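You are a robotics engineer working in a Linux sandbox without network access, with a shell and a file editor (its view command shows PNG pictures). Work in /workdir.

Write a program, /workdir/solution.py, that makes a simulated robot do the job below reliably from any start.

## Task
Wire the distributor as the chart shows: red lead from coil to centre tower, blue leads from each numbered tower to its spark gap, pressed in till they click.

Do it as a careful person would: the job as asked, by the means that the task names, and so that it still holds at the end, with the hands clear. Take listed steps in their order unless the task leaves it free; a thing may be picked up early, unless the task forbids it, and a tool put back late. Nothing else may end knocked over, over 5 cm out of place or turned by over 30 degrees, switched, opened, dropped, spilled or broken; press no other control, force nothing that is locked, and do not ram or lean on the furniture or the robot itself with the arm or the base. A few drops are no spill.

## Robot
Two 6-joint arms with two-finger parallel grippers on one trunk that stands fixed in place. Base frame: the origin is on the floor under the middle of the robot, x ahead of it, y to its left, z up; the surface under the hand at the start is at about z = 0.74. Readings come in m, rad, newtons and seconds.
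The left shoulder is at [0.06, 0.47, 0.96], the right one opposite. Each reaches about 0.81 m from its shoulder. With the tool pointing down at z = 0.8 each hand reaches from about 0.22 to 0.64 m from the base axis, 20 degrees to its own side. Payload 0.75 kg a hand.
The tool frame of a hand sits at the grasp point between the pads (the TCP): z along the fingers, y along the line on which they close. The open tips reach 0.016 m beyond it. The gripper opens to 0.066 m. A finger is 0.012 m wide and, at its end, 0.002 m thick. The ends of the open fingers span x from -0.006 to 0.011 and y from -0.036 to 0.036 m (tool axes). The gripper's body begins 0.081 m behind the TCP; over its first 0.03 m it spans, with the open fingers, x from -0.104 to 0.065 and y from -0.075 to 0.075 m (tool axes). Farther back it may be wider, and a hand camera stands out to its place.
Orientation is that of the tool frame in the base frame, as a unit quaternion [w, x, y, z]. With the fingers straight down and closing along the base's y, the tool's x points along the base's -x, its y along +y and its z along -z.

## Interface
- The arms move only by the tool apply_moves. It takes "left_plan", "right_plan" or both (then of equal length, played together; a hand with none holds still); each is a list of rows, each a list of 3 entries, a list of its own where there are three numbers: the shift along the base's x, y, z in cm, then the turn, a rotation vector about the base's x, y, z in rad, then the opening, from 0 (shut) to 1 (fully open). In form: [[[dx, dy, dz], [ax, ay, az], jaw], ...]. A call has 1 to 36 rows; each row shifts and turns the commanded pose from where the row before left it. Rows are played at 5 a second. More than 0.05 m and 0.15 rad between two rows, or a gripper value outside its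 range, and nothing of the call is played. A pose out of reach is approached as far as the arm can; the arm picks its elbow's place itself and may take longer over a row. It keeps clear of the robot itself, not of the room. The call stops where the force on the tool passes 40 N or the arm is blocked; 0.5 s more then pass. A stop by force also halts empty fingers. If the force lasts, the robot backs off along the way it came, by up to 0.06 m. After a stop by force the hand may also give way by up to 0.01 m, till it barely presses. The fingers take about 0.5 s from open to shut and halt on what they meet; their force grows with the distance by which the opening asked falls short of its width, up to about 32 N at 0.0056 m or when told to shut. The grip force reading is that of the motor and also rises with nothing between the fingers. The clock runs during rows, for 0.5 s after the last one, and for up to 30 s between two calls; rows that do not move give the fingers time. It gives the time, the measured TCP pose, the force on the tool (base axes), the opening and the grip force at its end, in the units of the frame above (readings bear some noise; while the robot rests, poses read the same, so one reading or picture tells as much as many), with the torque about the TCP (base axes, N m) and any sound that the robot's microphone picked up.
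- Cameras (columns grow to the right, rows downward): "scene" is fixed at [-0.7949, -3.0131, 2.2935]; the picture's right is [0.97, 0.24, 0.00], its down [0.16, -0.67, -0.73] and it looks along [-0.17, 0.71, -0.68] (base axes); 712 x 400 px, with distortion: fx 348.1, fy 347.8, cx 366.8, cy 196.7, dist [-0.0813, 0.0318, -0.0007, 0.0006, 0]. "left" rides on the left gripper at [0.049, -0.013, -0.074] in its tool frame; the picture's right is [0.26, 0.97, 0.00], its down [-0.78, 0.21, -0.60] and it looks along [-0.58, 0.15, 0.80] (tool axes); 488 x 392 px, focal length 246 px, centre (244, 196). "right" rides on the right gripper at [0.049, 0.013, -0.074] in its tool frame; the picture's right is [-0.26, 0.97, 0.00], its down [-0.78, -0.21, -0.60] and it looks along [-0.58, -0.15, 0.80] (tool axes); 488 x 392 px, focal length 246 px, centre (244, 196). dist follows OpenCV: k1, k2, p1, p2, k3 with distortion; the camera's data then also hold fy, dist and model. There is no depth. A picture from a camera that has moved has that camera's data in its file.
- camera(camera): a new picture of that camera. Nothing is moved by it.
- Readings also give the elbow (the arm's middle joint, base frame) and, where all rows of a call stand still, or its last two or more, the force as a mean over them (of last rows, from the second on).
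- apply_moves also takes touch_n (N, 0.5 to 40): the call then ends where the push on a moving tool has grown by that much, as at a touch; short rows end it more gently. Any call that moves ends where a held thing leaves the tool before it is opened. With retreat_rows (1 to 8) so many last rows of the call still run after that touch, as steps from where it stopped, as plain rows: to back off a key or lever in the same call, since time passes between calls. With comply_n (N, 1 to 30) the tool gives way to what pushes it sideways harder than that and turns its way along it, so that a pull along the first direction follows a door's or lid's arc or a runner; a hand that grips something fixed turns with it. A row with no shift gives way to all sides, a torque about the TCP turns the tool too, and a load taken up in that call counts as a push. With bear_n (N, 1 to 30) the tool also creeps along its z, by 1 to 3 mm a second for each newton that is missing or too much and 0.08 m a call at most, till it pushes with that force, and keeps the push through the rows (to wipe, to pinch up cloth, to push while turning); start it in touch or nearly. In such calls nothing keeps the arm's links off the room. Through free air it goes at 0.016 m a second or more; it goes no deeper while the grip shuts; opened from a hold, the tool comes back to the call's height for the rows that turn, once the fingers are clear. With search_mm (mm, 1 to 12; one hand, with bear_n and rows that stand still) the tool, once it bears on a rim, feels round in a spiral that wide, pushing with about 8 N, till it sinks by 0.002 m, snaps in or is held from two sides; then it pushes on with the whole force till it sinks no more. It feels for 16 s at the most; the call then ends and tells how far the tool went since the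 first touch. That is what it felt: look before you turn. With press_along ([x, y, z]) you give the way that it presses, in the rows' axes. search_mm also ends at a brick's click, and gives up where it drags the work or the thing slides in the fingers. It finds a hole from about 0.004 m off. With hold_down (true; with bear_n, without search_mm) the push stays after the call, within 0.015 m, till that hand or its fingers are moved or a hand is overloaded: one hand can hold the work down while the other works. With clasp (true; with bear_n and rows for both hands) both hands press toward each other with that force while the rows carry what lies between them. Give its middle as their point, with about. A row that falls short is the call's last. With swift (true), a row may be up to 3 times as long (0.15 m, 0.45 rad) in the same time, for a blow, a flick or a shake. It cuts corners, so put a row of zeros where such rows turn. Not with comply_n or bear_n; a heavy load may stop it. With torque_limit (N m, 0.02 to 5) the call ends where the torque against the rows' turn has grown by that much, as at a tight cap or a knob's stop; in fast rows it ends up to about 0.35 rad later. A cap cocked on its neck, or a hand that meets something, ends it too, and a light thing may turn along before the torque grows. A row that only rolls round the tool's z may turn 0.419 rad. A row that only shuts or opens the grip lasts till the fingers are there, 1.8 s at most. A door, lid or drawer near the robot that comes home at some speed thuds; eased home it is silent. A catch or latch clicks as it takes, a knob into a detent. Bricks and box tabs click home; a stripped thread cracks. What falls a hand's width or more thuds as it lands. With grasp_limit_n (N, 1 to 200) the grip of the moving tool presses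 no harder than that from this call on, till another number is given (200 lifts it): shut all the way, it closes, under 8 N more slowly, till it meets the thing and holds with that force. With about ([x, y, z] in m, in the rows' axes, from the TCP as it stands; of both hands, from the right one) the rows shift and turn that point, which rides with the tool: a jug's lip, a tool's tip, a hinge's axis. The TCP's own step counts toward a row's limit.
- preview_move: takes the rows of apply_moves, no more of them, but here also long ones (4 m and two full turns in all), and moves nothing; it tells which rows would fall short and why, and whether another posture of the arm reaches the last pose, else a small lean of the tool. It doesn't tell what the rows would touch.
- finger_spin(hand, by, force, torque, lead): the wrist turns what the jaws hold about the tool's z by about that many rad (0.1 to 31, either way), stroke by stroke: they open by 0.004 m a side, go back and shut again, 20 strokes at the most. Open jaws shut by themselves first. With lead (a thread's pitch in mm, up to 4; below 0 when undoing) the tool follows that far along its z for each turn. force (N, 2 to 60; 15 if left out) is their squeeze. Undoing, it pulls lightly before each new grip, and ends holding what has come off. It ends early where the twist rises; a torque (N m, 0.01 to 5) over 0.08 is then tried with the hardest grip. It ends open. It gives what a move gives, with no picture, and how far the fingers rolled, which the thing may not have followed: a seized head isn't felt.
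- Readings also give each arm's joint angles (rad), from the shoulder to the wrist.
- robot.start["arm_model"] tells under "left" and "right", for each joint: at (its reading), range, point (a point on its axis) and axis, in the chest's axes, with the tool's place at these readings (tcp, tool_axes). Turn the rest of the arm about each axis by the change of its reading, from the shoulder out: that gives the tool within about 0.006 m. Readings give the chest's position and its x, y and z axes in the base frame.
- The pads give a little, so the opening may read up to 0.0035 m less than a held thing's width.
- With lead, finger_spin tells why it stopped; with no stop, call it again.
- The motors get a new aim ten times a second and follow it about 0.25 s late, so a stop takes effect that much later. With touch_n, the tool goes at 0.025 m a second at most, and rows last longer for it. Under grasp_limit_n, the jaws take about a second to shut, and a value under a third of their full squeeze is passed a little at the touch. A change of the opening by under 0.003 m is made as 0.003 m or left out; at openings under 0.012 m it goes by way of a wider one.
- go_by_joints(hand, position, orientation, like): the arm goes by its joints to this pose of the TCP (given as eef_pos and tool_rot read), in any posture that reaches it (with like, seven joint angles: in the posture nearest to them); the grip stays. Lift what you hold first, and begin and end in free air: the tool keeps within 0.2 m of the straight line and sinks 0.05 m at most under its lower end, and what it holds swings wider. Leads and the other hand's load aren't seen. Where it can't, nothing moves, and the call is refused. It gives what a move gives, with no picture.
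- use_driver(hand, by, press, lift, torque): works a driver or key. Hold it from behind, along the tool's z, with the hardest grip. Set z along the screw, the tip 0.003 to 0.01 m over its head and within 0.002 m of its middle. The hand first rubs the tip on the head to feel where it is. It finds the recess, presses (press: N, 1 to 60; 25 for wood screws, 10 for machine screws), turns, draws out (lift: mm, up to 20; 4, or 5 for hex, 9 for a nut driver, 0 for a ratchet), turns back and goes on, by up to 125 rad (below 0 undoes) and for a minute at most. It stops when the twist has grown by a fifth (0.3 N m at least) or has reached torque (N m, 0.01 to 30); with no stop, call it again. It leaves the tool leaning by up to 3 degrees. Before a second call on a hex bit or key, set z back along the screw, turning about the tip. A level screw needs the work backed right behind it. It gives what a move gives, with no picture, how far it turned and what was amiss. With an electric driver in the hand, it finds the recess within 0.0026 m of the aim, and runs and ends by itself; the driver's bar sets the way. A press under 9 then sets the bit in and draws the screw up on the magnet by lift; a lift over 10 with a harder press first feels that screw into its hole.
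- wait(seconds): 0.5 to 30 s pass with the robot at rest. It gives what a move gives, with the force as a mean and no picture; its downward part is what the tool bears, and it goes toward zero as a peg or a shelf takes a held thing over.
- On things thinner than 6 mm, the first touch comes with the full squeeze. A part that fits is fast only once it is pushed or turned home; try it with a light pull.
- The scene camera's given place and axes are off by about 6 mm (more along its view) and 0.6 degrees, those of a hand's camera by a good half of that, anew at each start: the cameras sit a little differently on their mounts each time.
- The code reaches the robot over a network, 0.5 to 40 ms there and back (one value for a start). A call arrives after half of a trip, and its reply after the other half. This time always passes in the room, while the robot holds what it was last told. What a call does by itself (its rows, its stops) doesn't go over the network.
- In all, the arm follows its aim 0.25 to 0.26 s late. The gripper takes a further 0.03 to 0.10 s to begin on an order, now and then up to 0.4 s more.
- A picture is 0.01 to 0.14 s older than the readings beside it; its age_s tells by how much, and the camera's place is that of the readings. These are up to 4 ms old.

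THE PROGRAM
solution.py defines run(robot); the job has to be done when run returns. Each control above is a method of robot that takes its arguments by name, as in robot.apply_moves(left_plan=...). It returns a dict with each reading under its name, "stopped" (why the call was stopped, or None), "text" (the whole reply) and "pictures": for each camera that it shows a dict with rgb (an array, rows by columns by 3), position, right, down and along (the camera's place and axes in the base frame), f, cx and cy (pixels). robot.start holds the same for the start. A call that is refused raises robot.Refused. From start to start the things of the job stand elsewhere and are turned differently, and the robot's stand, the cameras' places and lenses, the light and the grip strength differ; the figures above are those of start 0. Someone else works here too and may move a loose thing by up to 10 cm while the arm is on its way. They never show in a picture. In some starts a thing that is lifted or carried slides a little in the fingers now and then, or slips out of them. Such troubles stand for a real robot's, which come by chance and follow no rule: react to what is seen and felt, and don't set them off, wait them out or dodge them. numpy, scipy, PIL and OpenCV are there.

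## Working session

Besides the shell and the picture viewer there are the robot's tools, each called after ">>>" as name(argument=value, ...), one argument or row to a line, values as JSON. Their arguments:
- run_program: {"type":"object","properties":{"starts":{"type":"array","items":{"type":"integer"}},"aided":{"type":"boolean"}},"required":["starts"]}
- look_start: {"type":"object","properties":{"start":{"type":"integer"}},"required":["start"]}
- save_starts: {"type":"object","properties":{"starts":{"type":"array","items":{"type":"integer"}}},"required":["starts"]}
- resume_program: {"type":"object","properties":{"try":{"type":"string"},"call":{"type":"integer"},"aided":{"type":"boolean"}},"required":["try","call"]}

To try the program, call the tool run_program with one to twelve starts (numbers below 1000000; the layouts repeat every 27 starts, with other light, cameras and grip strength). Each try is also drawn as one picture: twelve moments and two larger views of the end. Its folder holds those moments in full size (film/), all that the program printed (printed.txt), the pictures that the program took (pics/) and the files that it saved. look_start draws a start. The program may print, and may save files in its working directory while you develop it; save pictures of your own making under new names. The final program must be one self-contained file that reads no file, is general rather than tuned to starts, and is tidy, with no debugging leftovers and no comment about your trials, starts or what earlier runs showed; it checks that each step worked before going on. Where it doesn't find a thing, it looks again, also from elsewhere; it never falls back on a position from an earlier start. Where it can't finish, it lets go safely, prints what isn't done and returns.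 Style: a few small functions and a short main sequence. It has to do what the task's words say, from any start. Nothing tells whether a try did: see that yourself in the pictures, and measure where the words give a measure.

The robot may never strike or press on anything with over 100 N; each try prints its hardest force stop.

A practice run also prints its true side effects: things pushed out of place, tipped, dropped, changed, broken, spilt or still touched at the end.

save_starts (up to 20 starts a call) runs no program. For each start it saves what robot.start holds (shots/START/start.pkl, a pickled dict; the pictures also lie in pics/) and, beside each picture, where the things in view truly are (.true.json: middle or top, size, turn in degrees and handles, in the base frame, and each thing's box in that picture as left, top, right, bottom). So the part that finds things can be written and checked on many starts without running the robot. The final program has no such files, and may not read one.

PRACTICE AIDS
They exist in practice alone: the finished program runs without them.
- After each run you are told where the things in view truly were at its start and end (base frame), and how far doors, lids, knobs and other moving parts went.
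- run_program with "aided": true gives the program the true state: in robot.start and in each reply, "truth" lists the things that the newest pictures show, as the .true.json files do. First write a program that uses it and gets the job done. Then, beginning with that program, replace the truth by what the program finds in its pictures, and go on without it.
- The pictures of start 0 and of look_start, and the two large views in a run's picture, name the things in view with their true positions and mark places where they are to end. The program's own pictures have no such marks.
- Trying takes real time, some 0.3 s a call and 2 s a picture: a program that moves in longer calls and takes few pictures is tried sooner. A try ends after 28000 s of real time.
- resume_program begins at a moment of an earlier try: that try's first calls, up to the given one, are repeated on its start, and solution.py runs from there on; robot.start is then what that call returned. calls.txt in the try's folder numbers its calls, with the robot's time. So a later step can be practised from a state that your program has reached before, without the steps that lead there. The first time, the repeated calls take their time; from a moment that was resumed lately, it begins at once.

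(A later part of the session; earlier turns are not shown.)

```bash
cd /workdir && cat src/f_bench.py src/g_grip.py
```

```text
# ---------------------------------------------------------------- the bench

# Further things to keep clear of, as boxes in the board's frame: the vacuum can and the chart's place.
KEEP_OUT = np.array([[(24, -82, 50), (73, -30, 100)], [(150, -350, 0), (400, 350, 80)], [(185, -350, 0), (400, 350, 270)]]) * MM
STAND = np.array([0.177, 0.84])    # x and z of the front edge of the plate that carries the arms

Lead = namedtuple("Lead", "hand colour sockets")
LEADS = [Lead("left", "red", ("coil", "centre tower")),
         *[Lead("left" if n == 1 else "right", "blue", (f"gap {n}", f"tower {n}")) for n in (1, 2, 3, 4)]]

# How a cable rises from a boot: share of the way to the other socket, height over this one in mm, and stiffness.
LEGS = {"gap": [(0, 40, 1), (0, 85, 1), (-0.02, 130, 0.6), (-0.02, 175, 0.4), (0.04, 208, 0.35), (0.2, 222, 0.35), (0.45, 205, 0.35)],
        "tower": [(0, 40, 1), (0.03, 70, 1), (0.17, 100, 0.7), (0.36, 122, 0.4), (0.55, 142, 0.35)],
        "coil": [(0, 40, 1), (0.04, 85, 1), (0.15, 125, 0.5), (0.3, 165, 0.35), (0.5, 195, 0.35)]}
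LEGS["centre"] = LEGS["coil"]


@lru_cache
def obstacles(plugged):
    """The board's round parts with the boots in these sockets, points on their cables and how stiff each point is."""
    parts, cables = [ROUND_PARTS / MM], [np.zeros((0, 4))]
    for name, other in [ends for lead in LEADS for ends in (lead.sockets, lead.sockets[::-1]) if ends[0] in plugged]:
        (x, y, z), (x1, y1, _) = SOCKETS[name], SOCKETS[other]
        parts += [(x, y, 0, z + 27, 8, 8), (x, y, 0, z + 42, 5, 5)]
        leg = np.array([(x + share * (x1 - x), y + share * (y1 - y), z + rise, stiff) for share, rise, stiff in LEGS[name.split()[0]]])
        cables += [np.linspace(a, b, 2, endpoint=False) for a, b in zip(leg, leg[1:])] + [leg[-1]]
    cables = np.vstack(cables)
    return np.vstack(parts) * MM, cables[:, :3] * MM, cables[:, 3]


class Bench:
    """The arms, the board and the sockets that hold a boot."""

    def __init__(self, robot):
        self.arms = self.left, self.right = Arm(robot, "left"), Arm(robot, "right")
        self.board, self.sightings, self.plugged = None, [], ()
        self.lead, self.lying, self.expected, self.doubtful, self.dropped = LEADS[0], [], None, None, False
        self.busy, self.choice, self.failed, self.awkward = None, (None, None), [], []

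    def other(self, arm):
        return self.left if arm is self.right else self.right

    def anchor(self):
        """Where the lead in hand is plugged in, while that is so at one end only; else None."""
        ends = [self.board.socket(name) for name in self.lead.sockets if name in self.plugged]
        return ends[0] if len(ends) == 1 else None

    def seated(self):
        return [Boot(self.board.socket(name) - PIN * EZ, EZ) for name in self.plugged]

    def heading(self, arm, degrees):
        """A direction, counted from the board's x away from the arm's own side."""
        return self.board.yaw - degrees * DEG * arm.side

    def failures(self, kind, vector, within):
        """How often a choice like this has ended in a mishap."""
        return sum(np.linalg.norm(vector - other) < within for other_kind, other in self.failed if other_kind == kind)

    def clearances(self, centres, radii=0.0):
        """How far each ball is from the board, the boots in it and the chart."""
        p, parts = self.board.local(centres)[:, None], obstacles(self.plugged)[0]
        to_parts = np.maximum(np.hypot(p[..., 0] - parts[:, 0], p[..., 1] - parts[:, 1]) - (parts[:, 4] + parts[:, 5]) / 2, 0)
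        to_parts = np.hypot(to_parts, np.maximum(p[..., 2] - parts[:, 3], 0))
        boxes = np.vstack([BOXES, KEEP_OUT])
        to_boxes = np.linalg.norm(np.maximum(np.maximum(boxes[:, 0] - p, p - boxes[:, 1]), 0), axis=2)
        return np.minimum(to_parts.min(axis=1), to_boxes.min(axis=1)) - radii

    def room(self, centres, radii):
        """How far some balls are from the board, the table and the robot's stand."""
        to_stand = np.linalg.norm(np.maximum(centres[:, ::2] - STAND, 0), axis=1)
        return (np.minimum.reduce([self.clearances(centres), centres[:, 2] - TABLE + 0.008, to_stand]) - radii).min()

    def snag(self, centres, radii):
        """How badly some balls run into the cables that are in, from 0 to 1."""
        _, points, stiffness = obstacles(self.plugged)
        gaps = (cdist(points, self.board.local(centres)) - radii).min(axis=1)
        return (0.8 * stiffness * ramp(gaps, 0.012, -0.015) + 0.2 * ramp(gaps, 0.06, 0) ** 2).max(initial=0)

    def strain(self, arm, point, axes, opening, room=0.003):
        """How awkward a tool pose is: 0 when it is easy, above 10 when it is out of the question."""
        q = arm.solve(point, axes)
        if q is None:
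            return 100.0
        balls = arm.balls(point, axes, opening)
        return float(4 * ramp(arm.stretch(point, axes), 0.58, 0.602) + 3 * ramp(q[4], 0.35, 0.14) + 3 * ramp(abs(q[3]), 2.4, 2.75)
                     + 8 * max(0.0, 1 - self.room(*balls) / room) ** 2 + 8 * self.snag(*balls))

    def easiest(self, arm, choices, room=0.003, swing=0.0, opening=None):
        """Of some (cost, pose, ...), the one with the least cost, strain and turning of the forearm."""
        def total(choice):
            q = arm.solve(*choice[1])
            if q is None:
                return np.inf
            return choice[0] + self.strain(arm, *choice[1], opening or max(arm.opening, arm.width), room) + swing * abs(q - arm.q)[3]

        return min(choices, key=total)

    def nearly(self, arm, point, axes, step=0.07):
        """A pose, leaned a little where that suits the wrist better."""
        return self.easiest(arm, [((abs(lean) + abs(veer)) / step, (point, turn(EZ * veer) @ turn(axes[:, 1] * lean) @ axes))
                                  for lean in np.arange(-3, 4) * step for veer in np.arange(-3, 4) * step], 0.002, 1.0)[1]

    def leeway(self, arm, q):
        """How far the hand and its boot are from the board and the cables, and a lead that is half in from being taut."""
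        (centres, radii), slack = arm.balls(*arm.pose(q), arm.opening if arm.held is None else arm.width), 1
        if arm.held is not None:
            boot = [arm.place(arm.held.at(s), q) for s in (0, 0.02, 0.04)]
            centres, radii = np.vstack([centres, boot]), np.r_[radii, 0, 0.008, 0.008]
            if self.anchor() is not None:
                slack = (0.2 if self.lead.colour == "red" else 0.26) - np.linalg.norm(boot[1] - self.anchor())
        return min(self.room(centres, radii), 0.015) - 0.03 * self.snag(centres, radii) + 0.3 * min(slack, 0)

    def travel(self, arm, point, axes, speed=1.5, within=0.02):
        """Goes to a pose by the shortest way that leaves enough leeway: straight, or lifted and drawn back at its ends."""
        ends = [arm.pose(), (point, axes)]
        goal = arm.solve(point, axes)
        if goal is None:
            raise Trouble(f"the {arm.name} arm can't reach {point.round(2)}")
        ways = []
        for lift, *backs in ((0,), (0, 0, 0), (0.03, 0, 0), (0, 0.05, 0.05), (0.02, 0.11), (0.04, 0.05, 0.05), (0.02, 0, 0.11),
                             (0.02, 0.11, 0.11), (0.08, 0.15), (0.1, 0.05, 0.05), (0.02, 0.18, 0.18), (0.1, 0.15, 0.15)):
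            vias = [arm.solve(np.r_[p[:2], max(ends[0][0][2], point[2]) + lift] - back * level(bearing(a[:, 2] - a[:, 0])), a)
                    for (p, a), back in zip(ends, backs)]
            stops = [arm.q, *[via for via in vias if via is not None], goal]
            path = [q for a, b in zip(stops, stops[1:]) for q in arm.path(a, b, speed)]
            tips = np.array([arm.place(TIPS, q) for q in path])
            wanted = np.minimum.reduce([np.full(len(path), 0.015)] + [
                self.leeway(arm, q) + 0.2 * np.linalg.norm(tips - arm.place(TIPS, q), axis=1) for q in (arm.q, goal)])
            ways.append((min([self.leeway(arm, q) for q in path] - wanted) - 0.0002 * len(ways), path))
            if ways[-1][0] > -0.004:
                break
        margin, path = max(ways, key=lambda way: way[0])
        if len(ways) > 1: note('  way', len(ways), margin / MM)
        arm.follow(path)
        if np.linalg.norm(arm.pose()[0] - point) > within:
            arm.go(point, axes, 0.6, within)

    def park_pose(self, arm):
        return np.array([0.26, 0.47 * arm.side, 1.04]), tool_axes(-0.3 * arm.side, 15 * DEG)

    def park(self, arm):
        self.travel(arm, *self.park_pose(arm))
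        arm.opening = FULL_OPENING
        arm.reset(*self.park_pose(arm))

    def use(self, arm):
        """Makes this the arm that works, and gets the other out of its way."""
        if self.busy not in (None, arm):
            self.travel(self.busy, *self.park_pose(self.busy), 2)
        self.busy = arm

    def calibrate(self):
        """Fits the board's place, the joints' zeros and the cameras' mounts to all sightings of the board."""
        spread = np.tile(np.repeat([0.04, 0.002, 0.004], [6, 3, 3]), 2)

        def misfit(x):
            board, errors = Board(*x[:3]), {self.left: x[3:15], self.right: x[15:]}
            rows = []
            for arm, reading, eye, axes in self.sightings:
                model_eye, model_axes = arm.camera_pose(reading, errors[arm])
                rows += [(board.world(eye) - model_eye) / MM, turn_of(board.axes @ axes @ model_axes.T) / (0.2 * DEG)]
            return np.r_[np.concatenate(rows), x[3:] / spread, x[2] / 0.2]

        start = np.r_[self.board.origin[:2], self.board.yaw, self.left.errors, self.right.errors]
        x = least_squares(misfit, start, loss="soft_l1", f_scale=2, x_scale=0.01, max_nfev=15).x
        self.board, self.left.errors, self.right.errors = Board(*x[:3]), x[3:15], x[15:]

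    def find_board(self, arm):
        """Looks for the board without knowing where it is, from several places if need be."""
        for y, heading in ((0.16, -20), (0.05, -10), (0.28, -25), (0.05, -30), (0.14, -40)):
            y = arm.side * np.clip(y + (self.board.origin[1] * arm.side if self.board else 0), 0, 0.4)
            arm.go(np.array([0.26, y, 1.06]), tool_axes(heading * arm.side * DEG, 8 * DEG), 1.5, 0.03)
            view = arm.look()
            agree, eye, axes = search_board(view)
            if agree > 280:
                if self.board is None:
                    yaw = turn_of(view.axes @ axes.T)[2]
                    self.board = Board(*(view.eye - turn(EZ * yaw) @ eye)[:2], yaw)
                self.sightings.append((arm, arm.reading, eye, axes))
                return self.calibrate()
        raise Trouble("the board is nowhere to be seen")

    def survey(self):
        """Finds the board, and calibrates each arm by looking at it from several sides."""
        for arm in self.arms:
            arm.reset(*self.park_pose(arm))
            arm.feel_slack()
        for arm in self.arms:
            self.find_board(arm)
            for heading, pitch, distance in ((50, -10, 0.36), (35, 30, 0.31), (5, 50, 0.31), (45, 55, 0.30), (80, 45, 0.32)):
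                pose = arm.watch_pose(self.board.world(np.array([0, 0, 0.08])),
                                      self.heading(arm, heading), pitch * DEG, distance)
                if self.strain(arm, *pose, FULL_OPENING, 0.04) < 7:
                    self.travel(arm, *pose, 2)
                    view = arm.look()
                    _, pixels, normals = self.board.edges(view)
                    (du, dv), _ = view.best_shift(pixels, normals, 30)
                    view.axes = view.axes @ turn(np.array([dv, -du, 0]) / view.f)
                    if self.board.align(view, (8, 6, 5, 4, 3, 2, 2)) > 230:
                        self.sightings.append((arm, arm.reading, self.board.local(view.eye), self.board.axes.T @ view.axes))
                        self.calibrate()
            self.park(arm)

    def close_look(self, arm):
        """A view from near the board, with the camera's pose corrected by the board's edges."""
        view = arm.look()
        points, pixels, normals = self.board.edges(view)
        view.agree, view.board = 0, self.board
        if len(points) > 30:
            (du, dv), _ = view.best_shift(pixels, normals, 12)
            distance = np.median((points - view.eye) @ view.axes[:, 2])
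            view.eye = view.eye - view.axes @ np.array([du, dv, 0]) * distance / view.f
            view.agree = self.board.align(view, (5, 4, 3, 2, 2), 0.002, 0.008)
        return view

    def aim_at(self, arm, point, heading, pitch, distance):
        """Turns the open hand's camera to a point, from about this side; tells whether it could."""
        arm.opening = FULL_OPENING
        pose = self.easiest(arm, [((abs(veer) + abs(lean)) * 4, arm.watch_pose(point, heading + veer, pitch + lean, distance + back))
                                  for veer in np.arange(-4, 5) * 0.15 for lean in np.arange(-3, 3) * 0.15 for back in (0, 0.04)],
                            0.02, 0.3)[1]
        with suppress(Trouble):
            if self.strain(arm, *pose, FULL_OPENING, 0.02) < 7:
                self.travel(arm, *pose)
                return True
        return False

# ---------------------------------------------------------------- holding a boot

TILT = 38 * DEG        # the fingers slant toward the pin, so that the camera sees it and the hand clears the posts
TILTS = np.array([22, 30, 38]) * DEG
BENDS = np.arange(-50, 51) * DEG
GRIP_AT = 0.032        # from the pin's tip


def grip_pose(boot, toward, tilt, depth=None):
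    """The tool pose that takes a boot from a given side; the boot's axis passes depth beyond the TCP."""
    depth = depth or 0.008 + 0.003 * ramp(boot.axis[2], 0.7, 0.4)
    toward = unit(toward - (toward @ boot.axis) * boot.axis)
    z = np.cos(tilt) * toward - np.sin(tilt) * boot.axis
    x = -np.cos(tilt) * boot.axis - np.sin(tilt) * toward
    return boot.at(GRIP_AT) - depth * z, np.c_[x, np.cross(z, x), z]


def carried(boot, point, axes):
    return Boot(point + axes @ boot.tip, axes @ boot.axis, boot.colour)


def in_tool(boot, point, axes):
    return Boot((boot.tip - point) @ axes, boot.axis @ axes, boot.colour)


def carry_pose(held, tip, axis, toward):
    """The tool pose that gives the held boot this place and axis, with the hand looking toward a direction."""
    forward = unit(np.cross(EY, held.axis))
    forward *= np.sign(forward[2])
    axes = np.c_[toward, np.cross(axis, toward), axis] @ np.c_[forward, np.cross(held.axis, forward), held.axis].T
    return tip - axes @ held.tip, axes


def upright_pose(held, tip, heading):
    return carry_pose(held, tip, EZ, level(heading))


def refind(view, boot, spread, belief, least=0.45, others=()):
    """Finds a boot again near where it is expected, without taking one of the others for it."""
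    sight = unit(boot.at(0.027) - view.eye)
    across = unit(np.cross(boot.axis, sight))
    count = int(spread / 0.002)
    middles = grid(boot.at(0.027), (across * 0.002, count), (np.cross(sight, across) * 0.002, count), (sight * 0.008, 1))
< truncated lines 272-327 >
...max(axis=1).mean() for spots in beside)
            + 3 * sample(maps, view.project(upon)[None])[0][:, 2:].max(axis=1).mean())


def blue_beside(bench, view, boot):
    """How much blue cable lies on and round a boot; the board's plate is blue too, and left out."""
    spots = grid(boot.at(0.027), (boot.axis * 0.003, 10), (unit(np.cross(EZ, boot.axis)) * 0.003, 4))
    return (sample(colour_maps(view), view.project(spots)[None])[0][:, 3] * (bench.clearances(spots) > 0.015)).mean()


def cable_fan(view, boot):
    """For each of BENDS, how much cable lies on a line that leaves the boot at that angle."""
    lines = [boot.at(0.054) + np.outer(np.arange(0.01, 0.15, 0.004), level(bearing(boot.axis) + angle)) for angle in BENDS]
    cable = sample(colour_maps(view), view.project(np.array(lines) * [1, 1, 0] + (TABLE + 0.004) * EZ))
    return np.convolve(cable[..., 2 if boot.colour == "red" else 3].sum(axis=1), [1, 2, 1], "same")


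def boots_on_table(bench, arm, x=0.22):
    """Looks over the table on this arm's side and before the board."""
    boots = []
    arm.opening = FULL_OPENING
    for offset in (0.46, 0.31, 0.14):
        y = np.clip(bench.board.origin[1] + offset * arm.side, -0.52, 0.52)
        bench.travel(arm, *bench.nearly(arm, np.array([x, y, 1.02]), tool_axes(0, 4 * DEG)), 2)
        view = arm.look()
        middles = grid(np.array([x + 0.15, y, TABLE + 0.009]), (EX * 0.003, 80), (EY * 0.003, 90))
        for guess in best_boots(view, middles, [level(a) for a in np.arange(0, 360, 10) * DEG], 0.2, 10):
            boot = guess.fitted([view], lying, (3, 2, 2))
            if boot.agree > 0.5 and bench.clearances(boot.at(0.027)[None])[0] > 0:
                boot.clutter, boot.cable = clutter(view, boot), cable_fan(view, boot)
                boot.tangled = boot.colour == "red" and blue_beside(bench, view, boot) > 0.05
                boots.append(boot)
    distinct = []
    for boot in sorted(boots, key=lambda b: -b.agree):
        same = [other for other in distinct if np.linalg.norm(boot.at(0.027) - other.at(0.027)) < 0.013]
        if same:
            same[0].cable = np.maximum(same[0].cable, boot.cable)
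        else:
            distinct.append(boot)
    return distinct


Lie = namedtuple("Lie", "side bend untidy")    # side of the other boot and bend of the lead, both positive to the left


def how_they_lie(boots):
    """Pairs the boots by their places; gives for each how its lead lies."""
    def mismatch(pair):
        a, b = pair
        gap = b.tip - a.tip
        return abs(np.linalg.norm(gap) - 0.044) / 0.02 + abs(gap @ unit(a.axis + b.axis)) / 0.015 + np.linalg.norm(a.axis - b.axis) / 0.2

    lies = {}
    for a, b in sorted(combinations(boots, 2), key=mismatch):
        if a.colour == b.colour and a not in lies and b not in lies and np.linalg.norm(a.tip - b.tip) < 0.12:
            for one, other in ((a, b), (b, a)):
                side = np.sign(np.cross(one.axis, other.at(0.04) - one.at(0.04))[2])
                lies[one] = Lie(side, BENDS[(a.cable + b.cable).argmax()], min(mismatch((a, b)), 4))
    return {boot: lies.get(boot, Lie(0, 0, 4)) for boot in boots}


def table_grip(boot, tilt):
    """The grip on a lying boot that brings the fingertips just down to the table."""
    return grip_pose(boot, -EZ, tilt, 0.016 + 0.006 * np.tan(abs(tilt)) - 0.0075 / np.cos(tilt))


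def pick_up(bench, arm, boot, tilt, others):
    """Takes a boot from the table and lifts it; the fingers go down midway between it and its neighbours."""
    gap = min([np.linalg.norm(other.at(s) - boot.at(GRIP_AT)) for other in others if other is not boot
               for s in (0.015, 0.025, 0.035)] + [0.03])
    point, axes = table_grip(boot, tilt)
    arm.opening = 0.05
    bench.travel(arm, *bench.nearly(arm, point + 0.15 * EZ, axes), 2)
    for height, spread, arm.opening in ((0.07, 0.016, 0.05), (0.025, 0.008, max(gap - 0.002, 0.021))):
        arm.go(point + height * EZ, axes, 1, 0.004)
        boot = refind(arm.look(), boot, spread, lying)
        point, axes = table_grip(boot, tilt)
    arm.go(point + 0.012 * EZ, axes, 0.5, 0.0015)
    arm.shift(point - arm.pose()[0])
    shut_on(arm, boot, (point, axes))
    lift_lead(bench, arm, boot)


def draped(bench, boot):
    """Whether a lying boot's lead may reach onto the board."""
    return bench.clearances(np.array([boot.at(s) for s in np.arange(0, 0.2, 0.02)]) + 0.035 * EZ).min() < 0.02


def lift_lead(bench, arm, boot):
    """Draws the lead out from under what may lie on it, unless it could catch on a post, and lifts it."""
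    point, axes = arm.pose()
    if not draped(bench, boot):
        point = point - np.clip(point[0] - 0.27, 0, 0.08) * level(bearing(boot.axis))
        arm.go(*bench.nearly(arm, point + 0.025 * EZ, axes), 0.6, 0.02)
    arm.go(*bench.nearly(arm, point + 0.05 * EZ, axes), 0.6, 0.02)
    bench.travel(arm, *bench.easiest(arm, [(abs(x - 0.33) * 20, (np.array([x, point[1], 0.98]), axes))
                                           for x in np.arange(0.2, 0.5, 0.02)])[1], 1.2)


def put_down(bench, arm, side=0):
    """Lays the held lead on the freest part of the table on this arm's side, trailing its free end on a given side."""
    def crowding(tip):
        mine = grid(tip + 0.03 * EX, (EX * 0.03, 1), (EY * 0.044, 1))
        gaps = [np.linalg.norm(mine - boot.at(s), axis=1).min() for boot in bench.lying for s in np.arange(0, 0.25, 0.02)]
        return -min(gaps + [0.05]) * 100 + abs(tip[0] - 0.26) * 10 + abs(tip[1] - bench.board.origin[1])

    tips = [np.array([x, y, TABLE + 0.013]) for x in (0.22, 0.26, 0.3, 0.34) for y in np.arange(0, 0.53, 0.02) * arm.side
            if (y - bench.board.origin[1]) * arm.side > 0.23]
    point, axes = bench.easiest(arm, [(crowding(tip), carry_pose(arm.held, tip, EX, -EZ)) for tip in tips])[1]
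    bench.travel(arm, *bench.nearly(arm, point + [0.05, 0.06 * side, 0.2], axes))
    arm.go(*bench.nearly(arm, point + [0.05, 0.05 * side, 0.07], axes), 1, 0.02)
    arm.go(*bench.nearly(arm, point + 0.015 * EZ, axes), 1, 0.008)
    arm.go(point, axes, 0.7, 0.02)
    bench.choice = "boot", arm.place(arm.held.tip)
    arm.release(0.03)
    arm.go(*bench.nearly(arm, point + 0.12 * EZ, axes), 1, 0.03)


# ---------------------------------------------------------------- boots that hang or lean anywhere

def loose_boots_in(bench, view, centre, radius, colour, known):
    """What one view shows of boots near a point, other than those known."""
    ahead = level(bearing(centre - view.eye))
    sight, across, count = unit(centre - view.eye), np.cross(EZ, ahead), int(radius / 0.003)
    middles = grid(centre, (sight * 0.025, count // 9), (across * 0.003, count), (np.cross(sight, across) * 0.003, count))
    middles = middles[(np.linalg.norm(middles - centre, axis=1) < radius) & (middles[:, 2] > TABLE - 0.01)]
    axes = [unit(axis + slant * sight) for axis in fan(across, sight, 9 * DEG, 20) for slant in (0, 0.8)]
    guesses = [guess for guess in best_boots(view, middles, axes, 0.1, 24)
               if guess.colour == colour and not any(guess.overlaps(boot, view.eye) for boot in known)]
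    boots = []
    for guess in guesses[:8]:
        boot = guess.fitted([view], lambda b: (b.axis - guess.axis) / 0.4)
        boot.score, boot.eye = likeness(view, boot), view.eye
        boots.append(boot)
    return [boot for boot in boots if boot.score > 0.6]


def crossed(first, second):
    """The boot in space that fits two sightings best, scored by them and by how well they agree."""
    def misses(step):
        boot = first.moved(step)
        return np.concatenate([np.cross(unit(seen.at(s) - seen.eye), boot.at(s) - seen.eye) / 0.007
                               for seen in (first, second) for s in (0.002, 0.052)] + [step[3:] * 0.2])

    fit = least_squares(misses, np.zeros(6), x_scale=[0.01] * 3 + [0.3] * 3, max_nfev=20)
    boot = first.moved(fit.x)
    boot.score = first.score + second.score - np.linalg.norm(fit.fun)
    return boot


def locate(bench, views, centre, radius, colour, known):
    """Takes one view after another till two of them agree on a loose boot; else gives a plain single sighting, or None."""
    def best(boots, least):
        boots = [boot for boot in boots if boot.score > least and np.linalg.norm(boot.at(0.027) - centre) < radius
                 and bench.room(boot.at(0.027)[None], 0) > 0
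                 and all(np.linalg.norm(boot.at(0.027) - other.at(0.027)) > 0.012 for other in known)]
        return max(boots, key=lambda boot: boot.score - 4 * np.linalg.norm(boot.at(0.027) - centre), default=None)

    seen, pairs = [], []
    for count, view in enumerate(views):
        new = loose_boots_in(bench, view, centre, radius, colour, known)
        pairs += [crossed(a, b) for a in seen for b in new if unit(a.tip - a.eye) @ unit(b.tip - b.eye) < 0.97]
        seen += new
        note('seen', [(round(b.score, 2), round(b.agree, 2)) for b in new], 'pairs', sorted([round(b.score, 2) for b in pairs])[::-1][:3])
        boot = best(pairs, max(2.4 - 0.2 * count, 1.6))
        if boot:
            return boot
    return best(seen, 1.2)


def find_loose(bench, arm, centre, radius, colour, heading):
    """Looks for a loose boot near a point; one found from afar is looked at again from nearby."""
    def views():
        for veer, pitch in ((20, 48), (-20, 48), (0, 15), (55, 45), (-55, 45)):
            if bench.aim_at(arm, centre, heading + veer * DEG, pitch * DEG - (radius > 0.15) * 0.4, 0.12 + np.clip(radius, 0.07, 0.2)):
                yield bench.close_look(arm)

    bench.use(arm)
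    boot = locate(bench, views(), centre, radius, colour, bench.seated() + bench.lying)
    if boot and radius > 0.15:
        return find_loose(bench, arm, boot.at(0.027), 0.07, colour, heading) or boot
    return boot


def usual_grip(tilt=TILT):
    """A boot as it is meant to sit in the fingers, in the tool's frame."""
    upright = Boot(np.zeros(3), EZ)
    return in_tool(upright, *grip_pose(upright, EX, tilt, 0.01))


def usual_free_boot(held, colour, side):
    """Where the free boot of a lead without kinks hangs, in the tool's frame; side is 1 for left of the hand."""
    aside, drop = (0.045, 0.03) if colour == "red" else (0.058, 0.08)
    return Boot(held.tip + aside * side * EY - drop * held.axis, held.axis + 0.2 * side * EY, colour)


def showing_pose(bench, arm, tip, degrees):
    return bench.easiest(arm, [(5 * abs(veer), upright_pose(arm.held, tip, bench.heading(arm, degrees) + veer))
                               for veer in np.arange(-2, 3) * 0.1])[1]


def shown_boot(bench, arm, tip, headings, drop):
    """Turns the upright lead before the other hand's camera; gives a boot that hangs from it, in the tool's frame."""
    point, axes = upright_pose(arm.held, tip, bench.heading(arm, 55))

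    def views():
        for pose in (showing_pose(bench, arm, tip, degrees) for degrees in headings):
            if arm.solve(*pose) is not None:
                bench.travel(arm, *pose)
                view, (now, turned) = bench.other(arm).look(), arm.pose()
                view.eye, view.axes = point + axes @ ((view.eye - now) @ turned), axes @ turned.T @ view.axes
                yield view

    boot = locate(bench, views(), tip - drop * EZ, 0.16 + 0.6 * drop, arm.held.colour, [carried(arm.held, point, axes)])
    return boot and in_tool(boot, point, axes)


def free_boot(bench, arm):
    """How the held lead's other boot hangs, or None. A kinked lead flops over, and is held higher to be seen."""
    watcher = bench.other(arm)
    tip = min((np.array([x, bench.board.origin[1] + 0.24 * arm.side, 0.94]) for x in (0.32, 0.28, 0.36, 0.4, 0.24)),
              key=lambda tip: round(sum(bench.strain(arm, *showing_pose(bench, arm, tip, degrees), arm.width) for degrees in (55, 95))))
    bench.travel(arm, *showing_pose(bench, arm, tip, 55))
    any(bench.aim_at(watcher, tip - 0.02 * EZ, bench.heading(watcher, 75), 42 * DEG, distance) for distance in (0.28, 0.36))
    boot = shown_boot(bench, arm, tip, (55, 95, 20), 0) or shown_boot(bench, arm, tip + 0.14 * EZ, (20, 55, 95, 120, 75), 0.17)
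    bench.travel(watcher, *bench.park_pose(watcher), 2)
    measure_held(arm, arm.look())
    U = upright_pose(arm.held, 0 * EZ, 0)[1]; note('free', *([(U @ (boot.at(.027) - arm.held.at(.027)) / MM).round(), (U @ boot.axis).round(2)] if boot else ['unseen']))
    return boot


Grip = namedtuple("Grip", "cost arm toward tilt opening")


def loose_grip(bench, boot, onward, step=6):
    """The best way to take a loose boot; onward gives for each arm and slant what follows: its cost and heading."""
    best = Grip(200, bench.left, EX, TILT, 0.028)
    for (arm, tilt), (later, heading) in sorted(onward.items(), key=lambda item: item[1]):
        for toward in fan(unit(np.cross(boot.axis, [0.6, 0.8, 0.001])), boot.axis, step * DEG, 180 // step):
            point, axes = grip_pose(boot, toward, tilt)
            for opening, extra in ((0.028, 0), (0.022, 1.5)):
                cost = later + extra + np.linalg.norm(toward - level(heading)) + 5 * bench.failures(arm.name, toward, 0.4)
                cost += 200 * (axes[2, 2] > 0.1)
                for back, share in ((0, 1), (0.028, 0.5), (0.06, 0.3)):
                    if cost < best.cost:
                        cost += share * min(bench.strain(arm, point - back * axes[:, 2], axes, opening + 0.2 * max(back - 0.028, 0), 0.009),
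                                            100 if back == 0 else 20)
                if cost < best.cost:
                    best = Grip(cost, arm, toward, tilt, opening)
    return best


def take_loose(bench, boot, grip):
    """Closes in on a loose boot by sight and takes it."""
    cost, arm, toward, tilt, opening = grip
    note('take', arm.name[0], (bench.board.local(boot.at(0.027)) / MM).round(), boot.axis.round(2), 'cost', cost, 'h', round(bearing(toward) / DEG), toward[2], round(tilt / DEG), round(opening / MM))
    bench.use(arm)
    bench.choice = arm.name, toward
    for distance, spread, arm.opening in ((0.085, 0.02, 0.055), (0.055, 0.016, 0.04), (0.028, 0.012, opening)):
        point, axes = grip_pose(boot, toward, tilt)
        bench.travel(arm, *bench.nearly(arm, point - distance * axes[:, 2], axes), 1.2, 0.12 * distance)
        view, before = bench.close_look(arm), boot
        with suppress(Trouble):
            boot = refind(view, boot, spread, lambda b: np.r_[(b.axis - before.axis) / 0.1, (b.tip - before.tip) / (0.7 * spread)],
                          0.38, bench.seated())
            note('refound', (bench.board.local(boot.at(0.027)) / MM).round(), boot.axis.round(2), boot.agree)
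    point, axes = grip_pose(boot, toward, tilt)
    if bench.room(*arm.balls(point, axes, 0.02)) < -0.004:
        raise Trouble("there is no room for the fingers at the loose boot")
    arm.go(*bench.nearly(arm, point + arm.pose()[0] - arm.seen_pose(view)[0], axes, 0.02), 0.5, 0.0025)
    shut_on(arm, boot, (point, axes))
```

```bash
cd /workdir && cat src/h_plug.py src/i_main.py dev/tail.py
```

```text
# ---------------------------------------------------------------- plugging a boot in

Entry = namedtuple("Entry", "cost socket heading way")


def way_back(point, entry, distance):
    """A point on the way out from a socket: first off the boot, then along the entry's way."""
    return point - 0.02 * level(entry.heading) - distance * level(entry.way) + (0.007 + 0.2 * distance) * EZ


def entries(bench, arm, held, name, headings=None):
    """For each heading of the hand at a socket, how awkward it is and the best way to come and go."""
    widest = 65 if name == "tower 1" else 115      # from farther round, lead 1 would be wound about the red one
    feet = [bench.board.socket(other) for other in bench.plugged if other.startswith("gap") or other in bench.lead.sockets]
    for heading in bench.heading(arm, np.arange(-10, widest + 1, 5)) if headings is None else headings:
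        point, axes = upright_pose(held, bench.board.socket(name) - PIN * EZ, heading)
        cost = max(bench.strain(arm, point + z * EZ, axes, 0.022) for z in (0, 0.03)) + 3 * bench.failures(name, heading, 0.2)
        cost += 4 * ramp(arm.stretch(point, axes), 0.57, 0.6)
        cost += 6 * max([((point - foot) @ level(heading) > 0.06) * ramp(abs((point - foot) @ axes[:, 1]), 0.077, 0.057)
                         for foot in feet], default=0)    # the gripper's rail must not get caught behind a lead
        ways = [Entry(cost, name, heading, heading + veer) for veer in (0, 0.5, -0.5, 1, -1)]
        yield ways[0] if cost > 20 else min(entry._replace(cost=cost + 0.3 * abs(entry.way - heading) + sum(
            min(bench.strain(arm, way_back(point, entry, distance), axes, 0.024), 12) / 4 for distance in (0.02, 0.045, 0.07, 0.1)))
            for entry in ways)


def onward_costs(bench, arms, name):
    """For each arm and slant of the grip, how awkward a socket is to reach and from which heading."""
    costs = {}
    for arm in arms:
        for tilt in TILTS:
            entry = min(entries(bench, arm, usual_grip(tilt), name))
            costs[arm, tilt] = entry.cost + 0.7 * ((TILT - tilt) / (8 * DEG)) ** 2 + (arm is not bench.busy), entry.heading
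    return costs


def pin_offset(bench, arm, name, pin_free=False):
    """From the socket's mouth to the pin's tip, and the turn that would set the boot upright."""
    view = bench.close_look(arm)
    boot = measure_held(arm, view, pin_free)
    if view.agree < 10:
        raise Trouble(f"the {name} can't be made out")
    offset = boot.tip - bench.board.socket(name)
    if offset[2] < -6 * MM and sample(colour_maps(view), view.project(boot.at(0.002))[None, None])[0, 0, 1] > 0.8:
        offset[:2] = 0.012 * unit(view.eye - boot.tip)[:2]    # brass that shows below the mouth is before the post
    note('  off', (offset / MM).round(1), (boot.axis[:2] / DEG).round(1), int(view.agree), boot.agree)
    return offset, np.cross(boot.axis, EZ)


def hover(bench, arm, name):
    """Brings the pin just above the socket's mouth, with the boot upright; gives its height."""
    for attempt in range(7):
        offset, spin = pin_offset(bench, arm, name, True)
        swing = arm.jacobian(arm.held.tip)[:, 1]
        miss = offset - 0.004 * swing / swing[2]
        if attempt == 6 or np.hypot(*miss[:2]) < 1.2 * MM and abs(miss[2]) < 2.5 * MM and (attempt > 1 or np.linalg.norm(spin) < 1.2 * DEG):
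            return offset[2]
        if offset[2] < 1 * MM:
            if attempt == 0:
                arm.relax()
            arm.shift((0.005 - offset[2]) * EZ, arm.held.tip)
        elif np.linalg.norm(spin) > 1.2 * DEG and attempt < 3:
            arm.lean(spin, arm.held.tip)
        else:
            arm.shift(-miss * (1 if attempt < 3 else 0.7), arm.held.tip)


def enter(bench, arm, name):
    """Sets the pin lightly on the socket and slides it, by sight, till it has dropped into the hole.

    The camera judges range worst, so the pin also feels along the line of sight.
    """
    for _ in range(3):
        arm.lower(hover(bench, arm, name) + 0.007, arm.held.tip)
        note('lowered')
        for farther in np.array([0, 0, 0, 1.5, -1.5, 3, -3, 0]) * MM:
            offset, spin = pin_offset(bench, arm, name)
            aside = np.hypot(*offset[:2])
            if offset[2] < -1.4 * MM and aside < min(-offset[2] - 0.3 * MM, 3.5 * MM):
                return offset, spin
            if aside > 8 * MM or offset[2] < -5 * MM:
                break
            sight = level(bearing(arm.pose()[1][:, 2]))
            arm.shift(np.r_[-offset[:2], -0.0015 - max(offset[2], 0)] + farther * sight, arm.held.tip)
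    raise Trouble(f"the pin did not find the {name}")


def press(arm, most):
    """Pushes straight down, ever harder and giving way to the sides, till just after the boot has snapped in."""
    start, snaps, forces = arm.q, arm.snaps, []
    with suppress(Trouble):
        for _ in range(16):
            last = arm.snaps > snaps
            step = arm.jacobian(arm.held.tip).T @ np.r_[0.5 * arm.force[:2], np.clip(arm.force[2] - most, -4, 0)] / STIFFNESS
            step[3:] += 0.3 * (start - arm.q)[3:]
            arm.command([step / 2] * 2)
            forces.append(f'{arm.force[2]:.0f}/{np.hypot(*arm.force[:2]):.0f}/{(arm.pose(start)[0] - arm.pose()[0])[2] / MM:.0f}' + '*' * (arm.snaps > snaps))
            if last or arm.pose(start)[0][2] - arm.pose()[0][2] > 0.018:
                break
    arm.relax()
    note('  press', *forces)


def grip_higher(arm):
    """Moves the fingers back up a boot that stands in its socket, if they have slid down it."""
    short = 0.006 - (TIPS - arm.held.at(PIN)) @ arm.held.axis
    if short > 0.002:
        note('higher', short / MM)
        arm.grip(0.021)
        before = arm.pose()[0]
        arm.shift(short * EZ)
        arm.held = Boot(arm.held.tip - (arm.pose()[0] - before)[2] * arm.held.axis, arm.held.axis, arm.held.colour)
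        arm.grip(0)


def push_home(bench, arm, name):
    """Enters and presses till the boot has been heard to snap in and is seen to sit deep, or is seen to sit on its post."""
    snaps, (offset, spin) = arm.snaps, pin_offset(bench, arm, name, True)
    for most in (30, 34, 36, 37):
        if offset[2] > -6 * MM or np.hypot(*offset[:2]) > 9 * MM:
            offset, spin = enter(bench, arm, name)
        else:
            grip_higher(arm)
        if np.linalg.norm(spin) > 1.2 * DEG:
            arm.lean(spin, arm.held.tip)
        press(arm, most)
        offset, spin = pin_offset(bench, arm, name)
        if offset[2] < (-10 if arm.snaps > snaps else -13) * MM and np.hypot(*offset[:2]) < 9 * MM and (arm.snaps > snaps or most > 30):
            return
    raise Trouble(f"the boot did not snap into the {name}")


def withdraw(bench, arm, entry, distance):
    """Draws the hand back along an entry's way; where a lead has hooked it, it gives way and slips out sideways."""
    (point, axes), gone, side, sidesteps = arm.pose(), 0, 0, 0
    while sidesteps < 5:
        pose, hooked = bench.nearly(arm, way_back(point, entry, gone), axes), True
        if gone > 0.04 and bench.strain(arm, *pose, arm.opening) > 20:
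            return
        with suppress(Trouble):
            arm.go(*pose, 1, 1)
            hooked = np.linalg.norm(arm.force) > 11 and gone > 0
        if hooked:
            note('hooked', gone, arm.force, arm.torque)
            side, sidesteps = side or np.sign(arm.torque[2]), sidesteps + 1
            point, gone = point + 0.025 * side * level(entry.heading + 90 * DEG), max(gone - 0.03, 0.001)
        elif gone < distance:
            gone += 0.022
        else:
            return
    raise Trouble("a lead has hooked the hand")


def bring(bench, arm, entry):
    """Carries the held boot to just above a socket; gives the entry as it was made."""
    name, top = entry.socket, bench.board.socket(entry.socket)
    point, axes = upright_pose(arm.held, top + 0.024 * EZ, entry.heading)
    bench.travel(arm, *bench.nearly(arm, way_back(point, entry, 0.11), axes))
    arm.feel_slack()
    measure_held(arm, bench.close_look(arm))
    entry = min(entries(bench, arm, arm.held, name, entry.heading + np.arange(-3, 4) * 3 * DEG),
                key=lambda other: other.cost + 3 * abs(other.heading - entry.heading))
    note('entry', name, 'cost', entry.cost, 'h', round(entry.heading / DEG), 'w', round(entry.way / DEG))
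    if entry.cost > 30:
        raise Trouble(f"the hand can't get at the {name} with the boot as it is held")
    point, axes = upright_pose(arm.held, top + 0.024 * EZ, entry.heading)
    for distance in (0.055, 0):
        arm.go(*bench.nearly(arm, way_back(point, entry, distance), axes), 1, 0.012)
    arm.go(point - 0.015 * EZ, axes, 0.6, 0.005)
    note('  force', arm.force)
    return entry


def plug(bench, arm, entry):
    """Plugs the held boot into a socket, lets go of it and draws back."""
    bench.choice = entry.socket, entry.heading
    if np.linalg.norm(arm.place(arm.held.at(0.008)) - bench.board.socket(entry.socket)) > 0.012:
        entry = bring(bench, arm, entry)
    bench.doubtful = arm, entry
    push_home(bench, arm, entry.socket)
    bench.plugged, bench.doubtful = bench.plugged + (entry.socket,), None
    arm.release(0.024)
    withdraw(bench, arm, entry, 0.15 if bench.anchor() is None else 0.05)


# ---------------------------------------------------------------- one lead

def usual_costs(bench, arm):
    """How awkward a lead without kinks is to plug in, for each side on which its free boot may hang; 0 is for unknown."""
    costs = {side: plan(bench, arm, usual_grip(), usual_free_boot(usual_grip(), bench.lead.colour, side))[0] for side in (1, -1)}
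    return {**costs, 0: max(costs.values())}


def choose_boot(bench, arm, boots):
    """The lying boot that suits the lead best, the side of its fellow and the slant of the grip. A steep grip only serves to move a lead."""
    lies, costs = how_they_lie(boots), usual_costs(bench, arm)
    tilts = {0: 9, -20 * DEG: 10, **{tilt: cost for (_, tilt), (cost, _) in onward_costs(bench, [arm], bench.lead.sockets[0]).items()}}
    choices = []
    for boot in boots:
        side, bend, untidy = lies[boot]
        cost = (min(costs[side] - min(costs.values()), 4) + 8 * ramp(-side * bend, 3 * DEG, 9 * DEG) + 0.5 * untidy + 6 * boot.clutter
                + 4 * (1 - boot.agree) + 8 * boot.tip[0] + 10 * abs(boot.tip[1] - bench.board.origin[1]) - 6 * draped(bench, boot)
                + 4 * bench.failures("boot", boot.tip, 0.025) + sum(5 * (np.linalg.norm(boot.tip - tip) < 0.09) for tip in bench.awkward)
                + 30 * (arm is bench.left and boot.colour == "blue" and boot.tip[1] < bench.board.origin[1]))
        choices += [(cost + extra, table_grip(boot, tilt), boot, side, tilt) for tilt, extra in tilts.items()]
    note([(b.colour, b.at(.027)[:2], round(bearing(b.axis) / DEG), b.clutter, int(lies[b].side), round(lies[b].bend / DEG), lies[b].untidy) for b in boots])
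    return bench.easiest(arm, choices, 0.004, 0, 0.028)[2:]


def clear_board(bench, arm, colour):
    """Moves a lead that has fallen on the board to the table."""
    heading, middle = bench.heading(arm, 50), bench.board.world(np.array([-0.03, 0.05 * arm.side, 0.05]))
    boot = find_loose(bench, arm, middle, 0.22, colour, heading)
    if boot:
        take_loose(bench, boot, loose_grip(bench, boot, {(arm, tilt): (0, heading) for tilt in TILTS}))
        arm.go(*bench.nearly(arm, np.r_[arm.pose()[0][:2], 1.02], arm.pose()[1]), 1, 0.03)
        put_down(bench, arm)


def fetch(bench, arm, lead):
    """Takes a lead by one of its boots; what lies in the way is moved first. Gives the side of its other boot."""
    due = sum(name not in bench.plugged for other in LEADS if other[:2] == lead[:2] for name in other.sockets)
    tidied = bool(bench.failed)
    for x in (0.22, 0.22, 0.36, 0.22, 0.22):
        bench.lying = boots_on_table(bench, arm, x)
        boots = [boot for boot in bench.lying if boot.colour == lead.colour]
        on_top = [other for other in bench.lying for boot in boots if boot.tangled and not tidied
                  and other.colour == "blue" and np.linalg.norm(other.at(0.14) - boot.at(0.027)) < 0.13]
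        if len(boots) < due - 1 and bench.dropped:
            bench.dropped = False
            clear_board(bench, arm, lead.colour)
        elif boots:
            boot, side, tilt = choose_boot(bench, arm, list(set(on_top)) or boots)
            note('chosen', boot.colour, boot.at(.027), round(tilt / DEG))
            bench.choice, bench.lying = ("boot", boot.tip), [other for other in bench.lying if other is not boot]
            pick_up(bench, arm, boot, tilt, bench.lying)
            if tilt > 0 and not on_top:
                return side
            put_down(bench, arm)
            tidied = True
    bench.dropped = True
    raise Trouble(f"no {lead.colour} lead can be taken")


def settled(bench, boot):
    """A hanging boot, raised till it stands on what is under it."""
    lifts = np.arange(0, 0.32, 0.004)
    tips = boot.tip + lifts[:, None] * EZ
    free = (bench.clearances(tips) > 0) & (tips[:, 2] > TABLE)
    return Boot(tips[free.argmax() if free.any() else -1], boot.axis, boot.colour)


def hanging_cost(bench, boot, entry, other):
    """How badly a free boot would hang: against the board, among the cables, or so that the lead must twist."""
    top, rest = bench.board.socket(entry.socket), settled(bench, boot)
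    leg, lift = np.array([rest.at(s) for s in (0.02, 0.04, 0.07, 0.11, 0.15)]), rest.tip[2] - boot.tip[2]
    pinch = max(ramp(np.hypot(*(boot.at(0.04) - bench.board.socket(name))[:2]), 0.04, 0.02) for name in (entry.socket, *bench.plugged))
    twist = wrap(bearing(boot.at(0.054) - top) - bearing(bench.board.socket(other) - top))
    lies_down = ramp(lift, 0.04, 0.07)
    cramped = ramp(bench.room(leg[:3] + 0.04 * lies_down * EZ, 0.004), 0.012 + 0.04 * lies_down, -0.008)
    return (2 * min(lift / 0.04, 1.5) ** 2 + 6 * cramped + 0.6 * twist ** 2 + 10 * pinch
            + 3 * sum(bench.snag(leg - distance * level(entry.way), 0.008) for distance in (0, 0.03, 0.06)))


def plan(bench, arm, held, free):
    """The first socket and heading after which the free boot is best taken and plugged in, and where it will hang."""
    before, plans = bench.plugged, []
    for first, second in (bench.lead.sockets, bench.lead.sockets[::-1]):
        choices = []
        for entry in entries(bench, arm, held, first):
            boot = carried(free, *upright_pose(held, bench.board.socket(first) - PIN * EZ, entry.heading))
            choices.append((entry.cost + hanging_cost(bench, boot, entry, second) + 12 * first.startswith("tower") + 3 * first.startswith("centre"), entry, settled(bench, boot)))
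        bench.plugged = before + (first,)
        onward = onward_costs(bench, bench.arms, second)
        for cost, entry, boot in sorted(choices)[:12]:
            if not plans or cost < min(plans)[0]:
                plans.append((cost + loose_grip(bench, boot, onward, 10).cost, entry, boot))
        bench.plugged = before
    return min(plans)


def first_end(bench, arm, lead):
    bench.use(arm)
    side = fetch(bench, arm, lead)
    free = free_boot(bench, arm) or usual_free_boot(arm.held, lead.colour, side or arm.side)
    cost, entry, bench.expected = plan(bench, arm, arm.held, free)
    note('plan', entry.socket, round(entry.heading / DEG), 'cost', cost, (bench.board.local(bench.expected.at(0.027)) / MM).round(), bench.expected.axis.round(2))
    spare = lead in LEADS[2:4]
    if len(bench.failed) < 1 + spare and cost > 12 and cost > min(usual_costs(bench, arm).values()) + 9 - 3 * spare:
        put_down(bench, arm, np.sign(free.at(0.15)[1]))
        bench.awkward += [bench.choice[1]] * spare
        raise Trouble("the lead hangs awkwardly from this boot")
    plug(bench, arm, entry)


def take_and_plug(bench, boot, name):
    grip = loose_grip(bench, boot, onward_costs(bench, bench.arms, name))
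    take_loose(bench, boot, grip)
    plug(bench, grip.arm, min(entries(bench, grip.arm, grip.arm.held, name)))


def resume(bench, arm, entry):
    """Looks whether a mishap has left the boot standing in its socket, and if so presses it home."""
    boot = find_loose(bench, arm, bench.board.socket(entry.socket) + 0.018 * EZ, 0.025, bench.lead.colour, entry.heading)
    if boot:
        take_and_plug(bench, boot, entry.socket)
    bench.doubtful = None


def find_free_end(bench, lead, onward):
    """Looks for the free boot of a lead that is half in: where it should hang, and then as far as its cable reaches."""
    if bench.expected:
        grip, middle = loose_grip(bench, bench.expected, onward), bench.expected.at(0.027)
        heading = bearing(grip.toward + 0.3 * level(onward[grip.arm, TILT][1]))
        yield find_loose(bench, grip.arm, middle, 0.11, lead.colour, heading)
    own = getattr(bench, lead.hand)
    for arm, ahead, aside in ((own, -0.03, 0.08), (own, -0.1, -0.03), (bench.other(own), -0.03, 0.06)):
        middle = np.r_[bench.anchor()[:2] + [ahead, aside * arm.side], TABLE + 0.05]
        yield find_loose(bench, arm, middle, 0.22, lead.colour, bench.heading(arm, 50))


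def second_end(bench, lead, name):
    boot = next(filter(None, find_free_end(bench, lead, onward_costs(bench, bench.arms, name))), None)
    if boot is None:
        raise Trouble(f"the free boot for the {name} can't be found")
    bench.expected = boot
    take_and_plug(bench, boot, name)


def put_back(bench, arm):
    """Takes a boot that is still held back to where it hung, or lays its lead on the table."""
    point, axes = arm.pose()
    if not arm.has_boot():
        bench.dropped = True
    elif np.linalg.norm(point - arm.taken_at[0]) > 0.015:
        arm.go(*bench.nearly(arm, point + 0.035 * EZ, axes), 0.5, 1)
        put_down(bench, arm) if bench.anchor() is None else bench.travel(arm, *arm.taken_at)


def back_out(bench, arm):
    """After a mishap: puts back what is held, frees the hand and parks both arms."""
    bench.failed.append(bench.choice)
    bench.choice = None, None
    with suppress(Trouble):
        arm.relax()
        if arm.held is not None:
            put_back(bench, arm)
    for veer in (0, 0.8, -0.8):
        with suppress(Trouble):
            arm.release(max(arm.opening, 0.026))
            axes = arm.pose()[1]
            heading = bearing(axes[:, 2] - axes[:, 0])
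            if bench.room(*arm.balls(*arm.pose(), arm.opening)) < 0.06:
                arm.go(*bench.nearly(arm, arm.pose()[0] - 0.015 * axes[:, 2], axes), 0.7, 1)
            if bench.snag(*arm.balls(*arm.pose(), arm.opening)) > 0:
                withdraw(bench, arm, Entry(0, None, heading, heading - veer * arm.side), 0.08)
            bench.park(arm)
            return bench.park(bench.other(arm))


def wire(bench, lead):
    """Plugs in both ends of a lead, starting again from what is found after each mishap."""
    bench.lead, bench.failed, bench.expected = lead, [], None
    while empty := [name for name in lead.sockets if name not in bench.plugged]:
        if len(bench.failed) == TRIES:
            raise Trouble(f"the lead from the {lead.sockets[0]} to the {lead.sockets[1]} won't go in")
        try:
            mark(bench, lead)
            if bench.doubtful:
                resume(bench, *bench.doubtful)
            elif len(empty) == 2:
                first_end(bench, getattr(bench, lead.hand), lead)
            else:
                second_end(bench, lead, *empty)
            if bench.anchor() is None:
                bench.park(bench.busy)
        except Trouble as trouble:
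            oops(trouble)
            back_out(bench, bench.busy)


def inspect(bench, arm):
    """Looks the board over, and strikes off the sockets whose boot has come out again."""
    bench.use(arm)
    blackness = []
    for degrees in (35, 75):
        if bench.plugged and bench.aim_at(arm, bench.board.world(np.array([-0.01, 0, 0.16])), bench.heading(arm, degrees), 40 * DEG, 0.36):
            view = bench.close_look(arm)
            spots = np.array([[boot.at(s) for s in np.arange(0.018, 0.042, 0.002)] for boot in bench.seated()])
            blackness.append(sample(colour_maps(view), view.project(spots))[..., 0].mean(axis=1))
    note('inspect', np.array(blackness).round(1).tolist())
    if blackness:
        bench.plugged = tuple(name for name, black in zip(bench.plugged, np.max(blackness, axis=0)) if black > 0.3)
    bench.park(arm)


def run(robot):
    bench = Bench(robot)
    try:
        bench.survey()
        for _ in range(2):
            if len(bench.plugged) < len(SOCKETS):
                for lead in LEADS:
                    wire(bench, lead)
                for arm in bench.arms:
                    inspect(bench, arm)
    except Trouble as trouble:
        print(f"Stopped: {trouble}")
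    empty = [name for name in SOCKETS if name not in bench.plugged]
    print(f"Not wired: {', '.join(empty)}" if empty else "All five leads are in.")

# ---- development only
import pickle, sys, traceback
np.set_printoptions(precision=3, suppress=True, linewidth=220, floatmode='maxprec')
LOG = []; CALLS = [0]; TRUTH = [None]; VIEWS = []
def fmt(x):
    if isinstance(x, np.ndarray): return str(x.round(1 if np.abs(x).max() > 1.5 else 3))
    if isinstance(x, (float, np.floating)): return f'{x:.2f}'
    if isinstance(x, (list, tuple)): return '(' + ' '.join(map(fmt, x)) + ')'
    return str(x)
OUT = open('notes.txt', 'w')
def note(*a):
    OUT.write(f'c{CALLS[0]} p{len(LOG) - 1} ' + ' '.join(map(fmt, a)) + '\n'); OUT.flush()
class Spy:
    def __init__(s, robot): s.robot = robot; s.start = robot.start; s.Refused = robot.Refused
    def __getattr__(s, k):
        def f(**kw):
            CALLS[0] += 1; r = getattr(s.robot, k)(**kw); TRUTH[0] = r.get('truth')
            extra = [l[:260] for l in r['text'].split('\n') if not l.startswith(('left_', 'right_', 'chest', 'time', 'stops so far')) and 'joints allow' not in l and l != 'heard: snap']
            if k == 'camera': s.last = r['pictures'][kw['camera']]
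            elif extra or r['stopped']: note('!!', 'snap' in r['text'], [e.replace('out of reach, approached as far as the arm can', 'oor').replace('(the readings are from after the stop)', '') for e in extra])
            return r
        return f
_look = Arm.look
def look(self):
    if len(LOG) > 300: raise RuntimeError('budget')
    v = _look(self); rgb = self.robot.last['rgb']
    LOG.append(dict(jpg=cv2.imencode('.jpg', rgb, [1, 97])[1], arm=self.name, tag=sys._getframe(1).f_code.co_name + '/' + sys._getframe(2).f_code.co_name, eye0=v.eye, axes0=v.axes, f=v.f,
                    reading=self.reading, errors=self.errors, mount=self.mount, truth=TRUTH[0], call=CALLS[0], width=self.width, fits=[], view=v.__dict__,
                    board=None if BENCH[0].board is None else (*BENCH[0].board.origin[:2], BENCH[0].board.yaw)))
    v.log = LOG[-1]
    for old in LOG[:-6]:
        if 'view' in old: d = old.pop('view'); old.update(eye=d['eye'], axes=d['axes'])
    return v
Arm.look = look
_fitted = Boot.fitted
def fitted(self, views, *a, **k):
    b = _fitted(self, views, *a, **k); views[0].log['fits'].append((b.tip, b.axis, b.agree)); return b
Boot.fitted = fitted
BENCH = [None]
_init = Bench.__init__
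def init(self, robot): BENCH[0] = self; _init(self, robot)
Bench.__init__ = init
STATES = {}
TRIES = 6
def mark(bench, lead):
    arm = getattr(bench, lead.hand); note('=====', LEADS.index(lead), len(bench.plugged), arm.reply['time'])
    keep = lambda o, skip: {k: v for k, v in o.__dict__.items() if k not in skip}; e = bench.expected
    STATES[CALLS[0]] = dict(lead=LEADS.index(lead), board=(*bench.board.origin[:2], bench.board.yaw), plugged=bench.plugged, expected=e and (e.tip, e.axis, e.colour),
        lying=[(b.tip, b.axis, b.colour) for b in bench.lying], arms={n: pickle.loads(pickle.dumps(keep(getattr(bench, n), ('robot', 'reply', 'held')))) for n in ('left', 'right')})
    pickle.dump(STATES, open('states.pkl', 'wb'))
def oops(trouble):
    tb = traceback.extract_tb(sys.exc_info()[2]); note('OOPS', str(trouble)[:60], '/'.join(f.name for f in tb[1:])); A = BENCH[0].busy; note('  at', (BENCH[0].board.local(A.pose()[0]) / MM).round(), A.pose()[1][:, 2], A.q.round(2), A.force, A.torque)
    bench = BENCH[0]; arm = bench.busy; other = bench.left if arm is bench.right else bench.right
    if np.linalg.norm(other.pose()[0] - bench.park_pose(other)[0]) < .05 and np.linalg.norm(arm.pose()[0] - bench.board.origin) < .3:
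        with suppress(Trouble):
            bench.aim_at(other, bench.board.world(np.array([-.02, 0, .15])), bench.heading(other, 65), 45 * DEG, .45); observe(other); bench.travel(other, *bench.park_pose(other), 2)
def observe(arm): arm.look(); note('observed')
def resumed(robot):
    import base64
    st = pickle.loads(base64.b64decode(RESUME)); bench = Bench(robot); bench.board = Board(*st['board']); bench.plugged = st['plugged']; bench.lying = [Boot(*b) for b in st['lying']]
    bench.expected = st['expected'] and Boot(*st['expected'])
    for n, d in st['arms'].items(): getattr(bench, n).__dict__.update(d)
    bench.busy = getattr(bench, LEADS[st['lead']].hand)
    for lead in LEADS[st['lead']:st['lead'] + COUNT]: wire(bench, lead)
    print(bench.plugged)
_run = resumed if 'RESUME' in globals() else run
def run(robot):
    try: _run(Spy(robot))
    except Exception: note('EXC', repr(sys.exc_info()[1])[:150], [f.name for f in traceback.extract_tb(sys.exc_info()[2])][2:], traceback.extract_tb(sys.exc_info()[2])[-1].lineno); print(repr(sys.exc_info()[1])[:150])
    for old in LOG:
        if 'view' in old: d = old.pop('view'); old.update(eye=d['eye'], axes=d['axes'])
    pickle.dump(LOG, open('log.pkl', 'wb'))
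```

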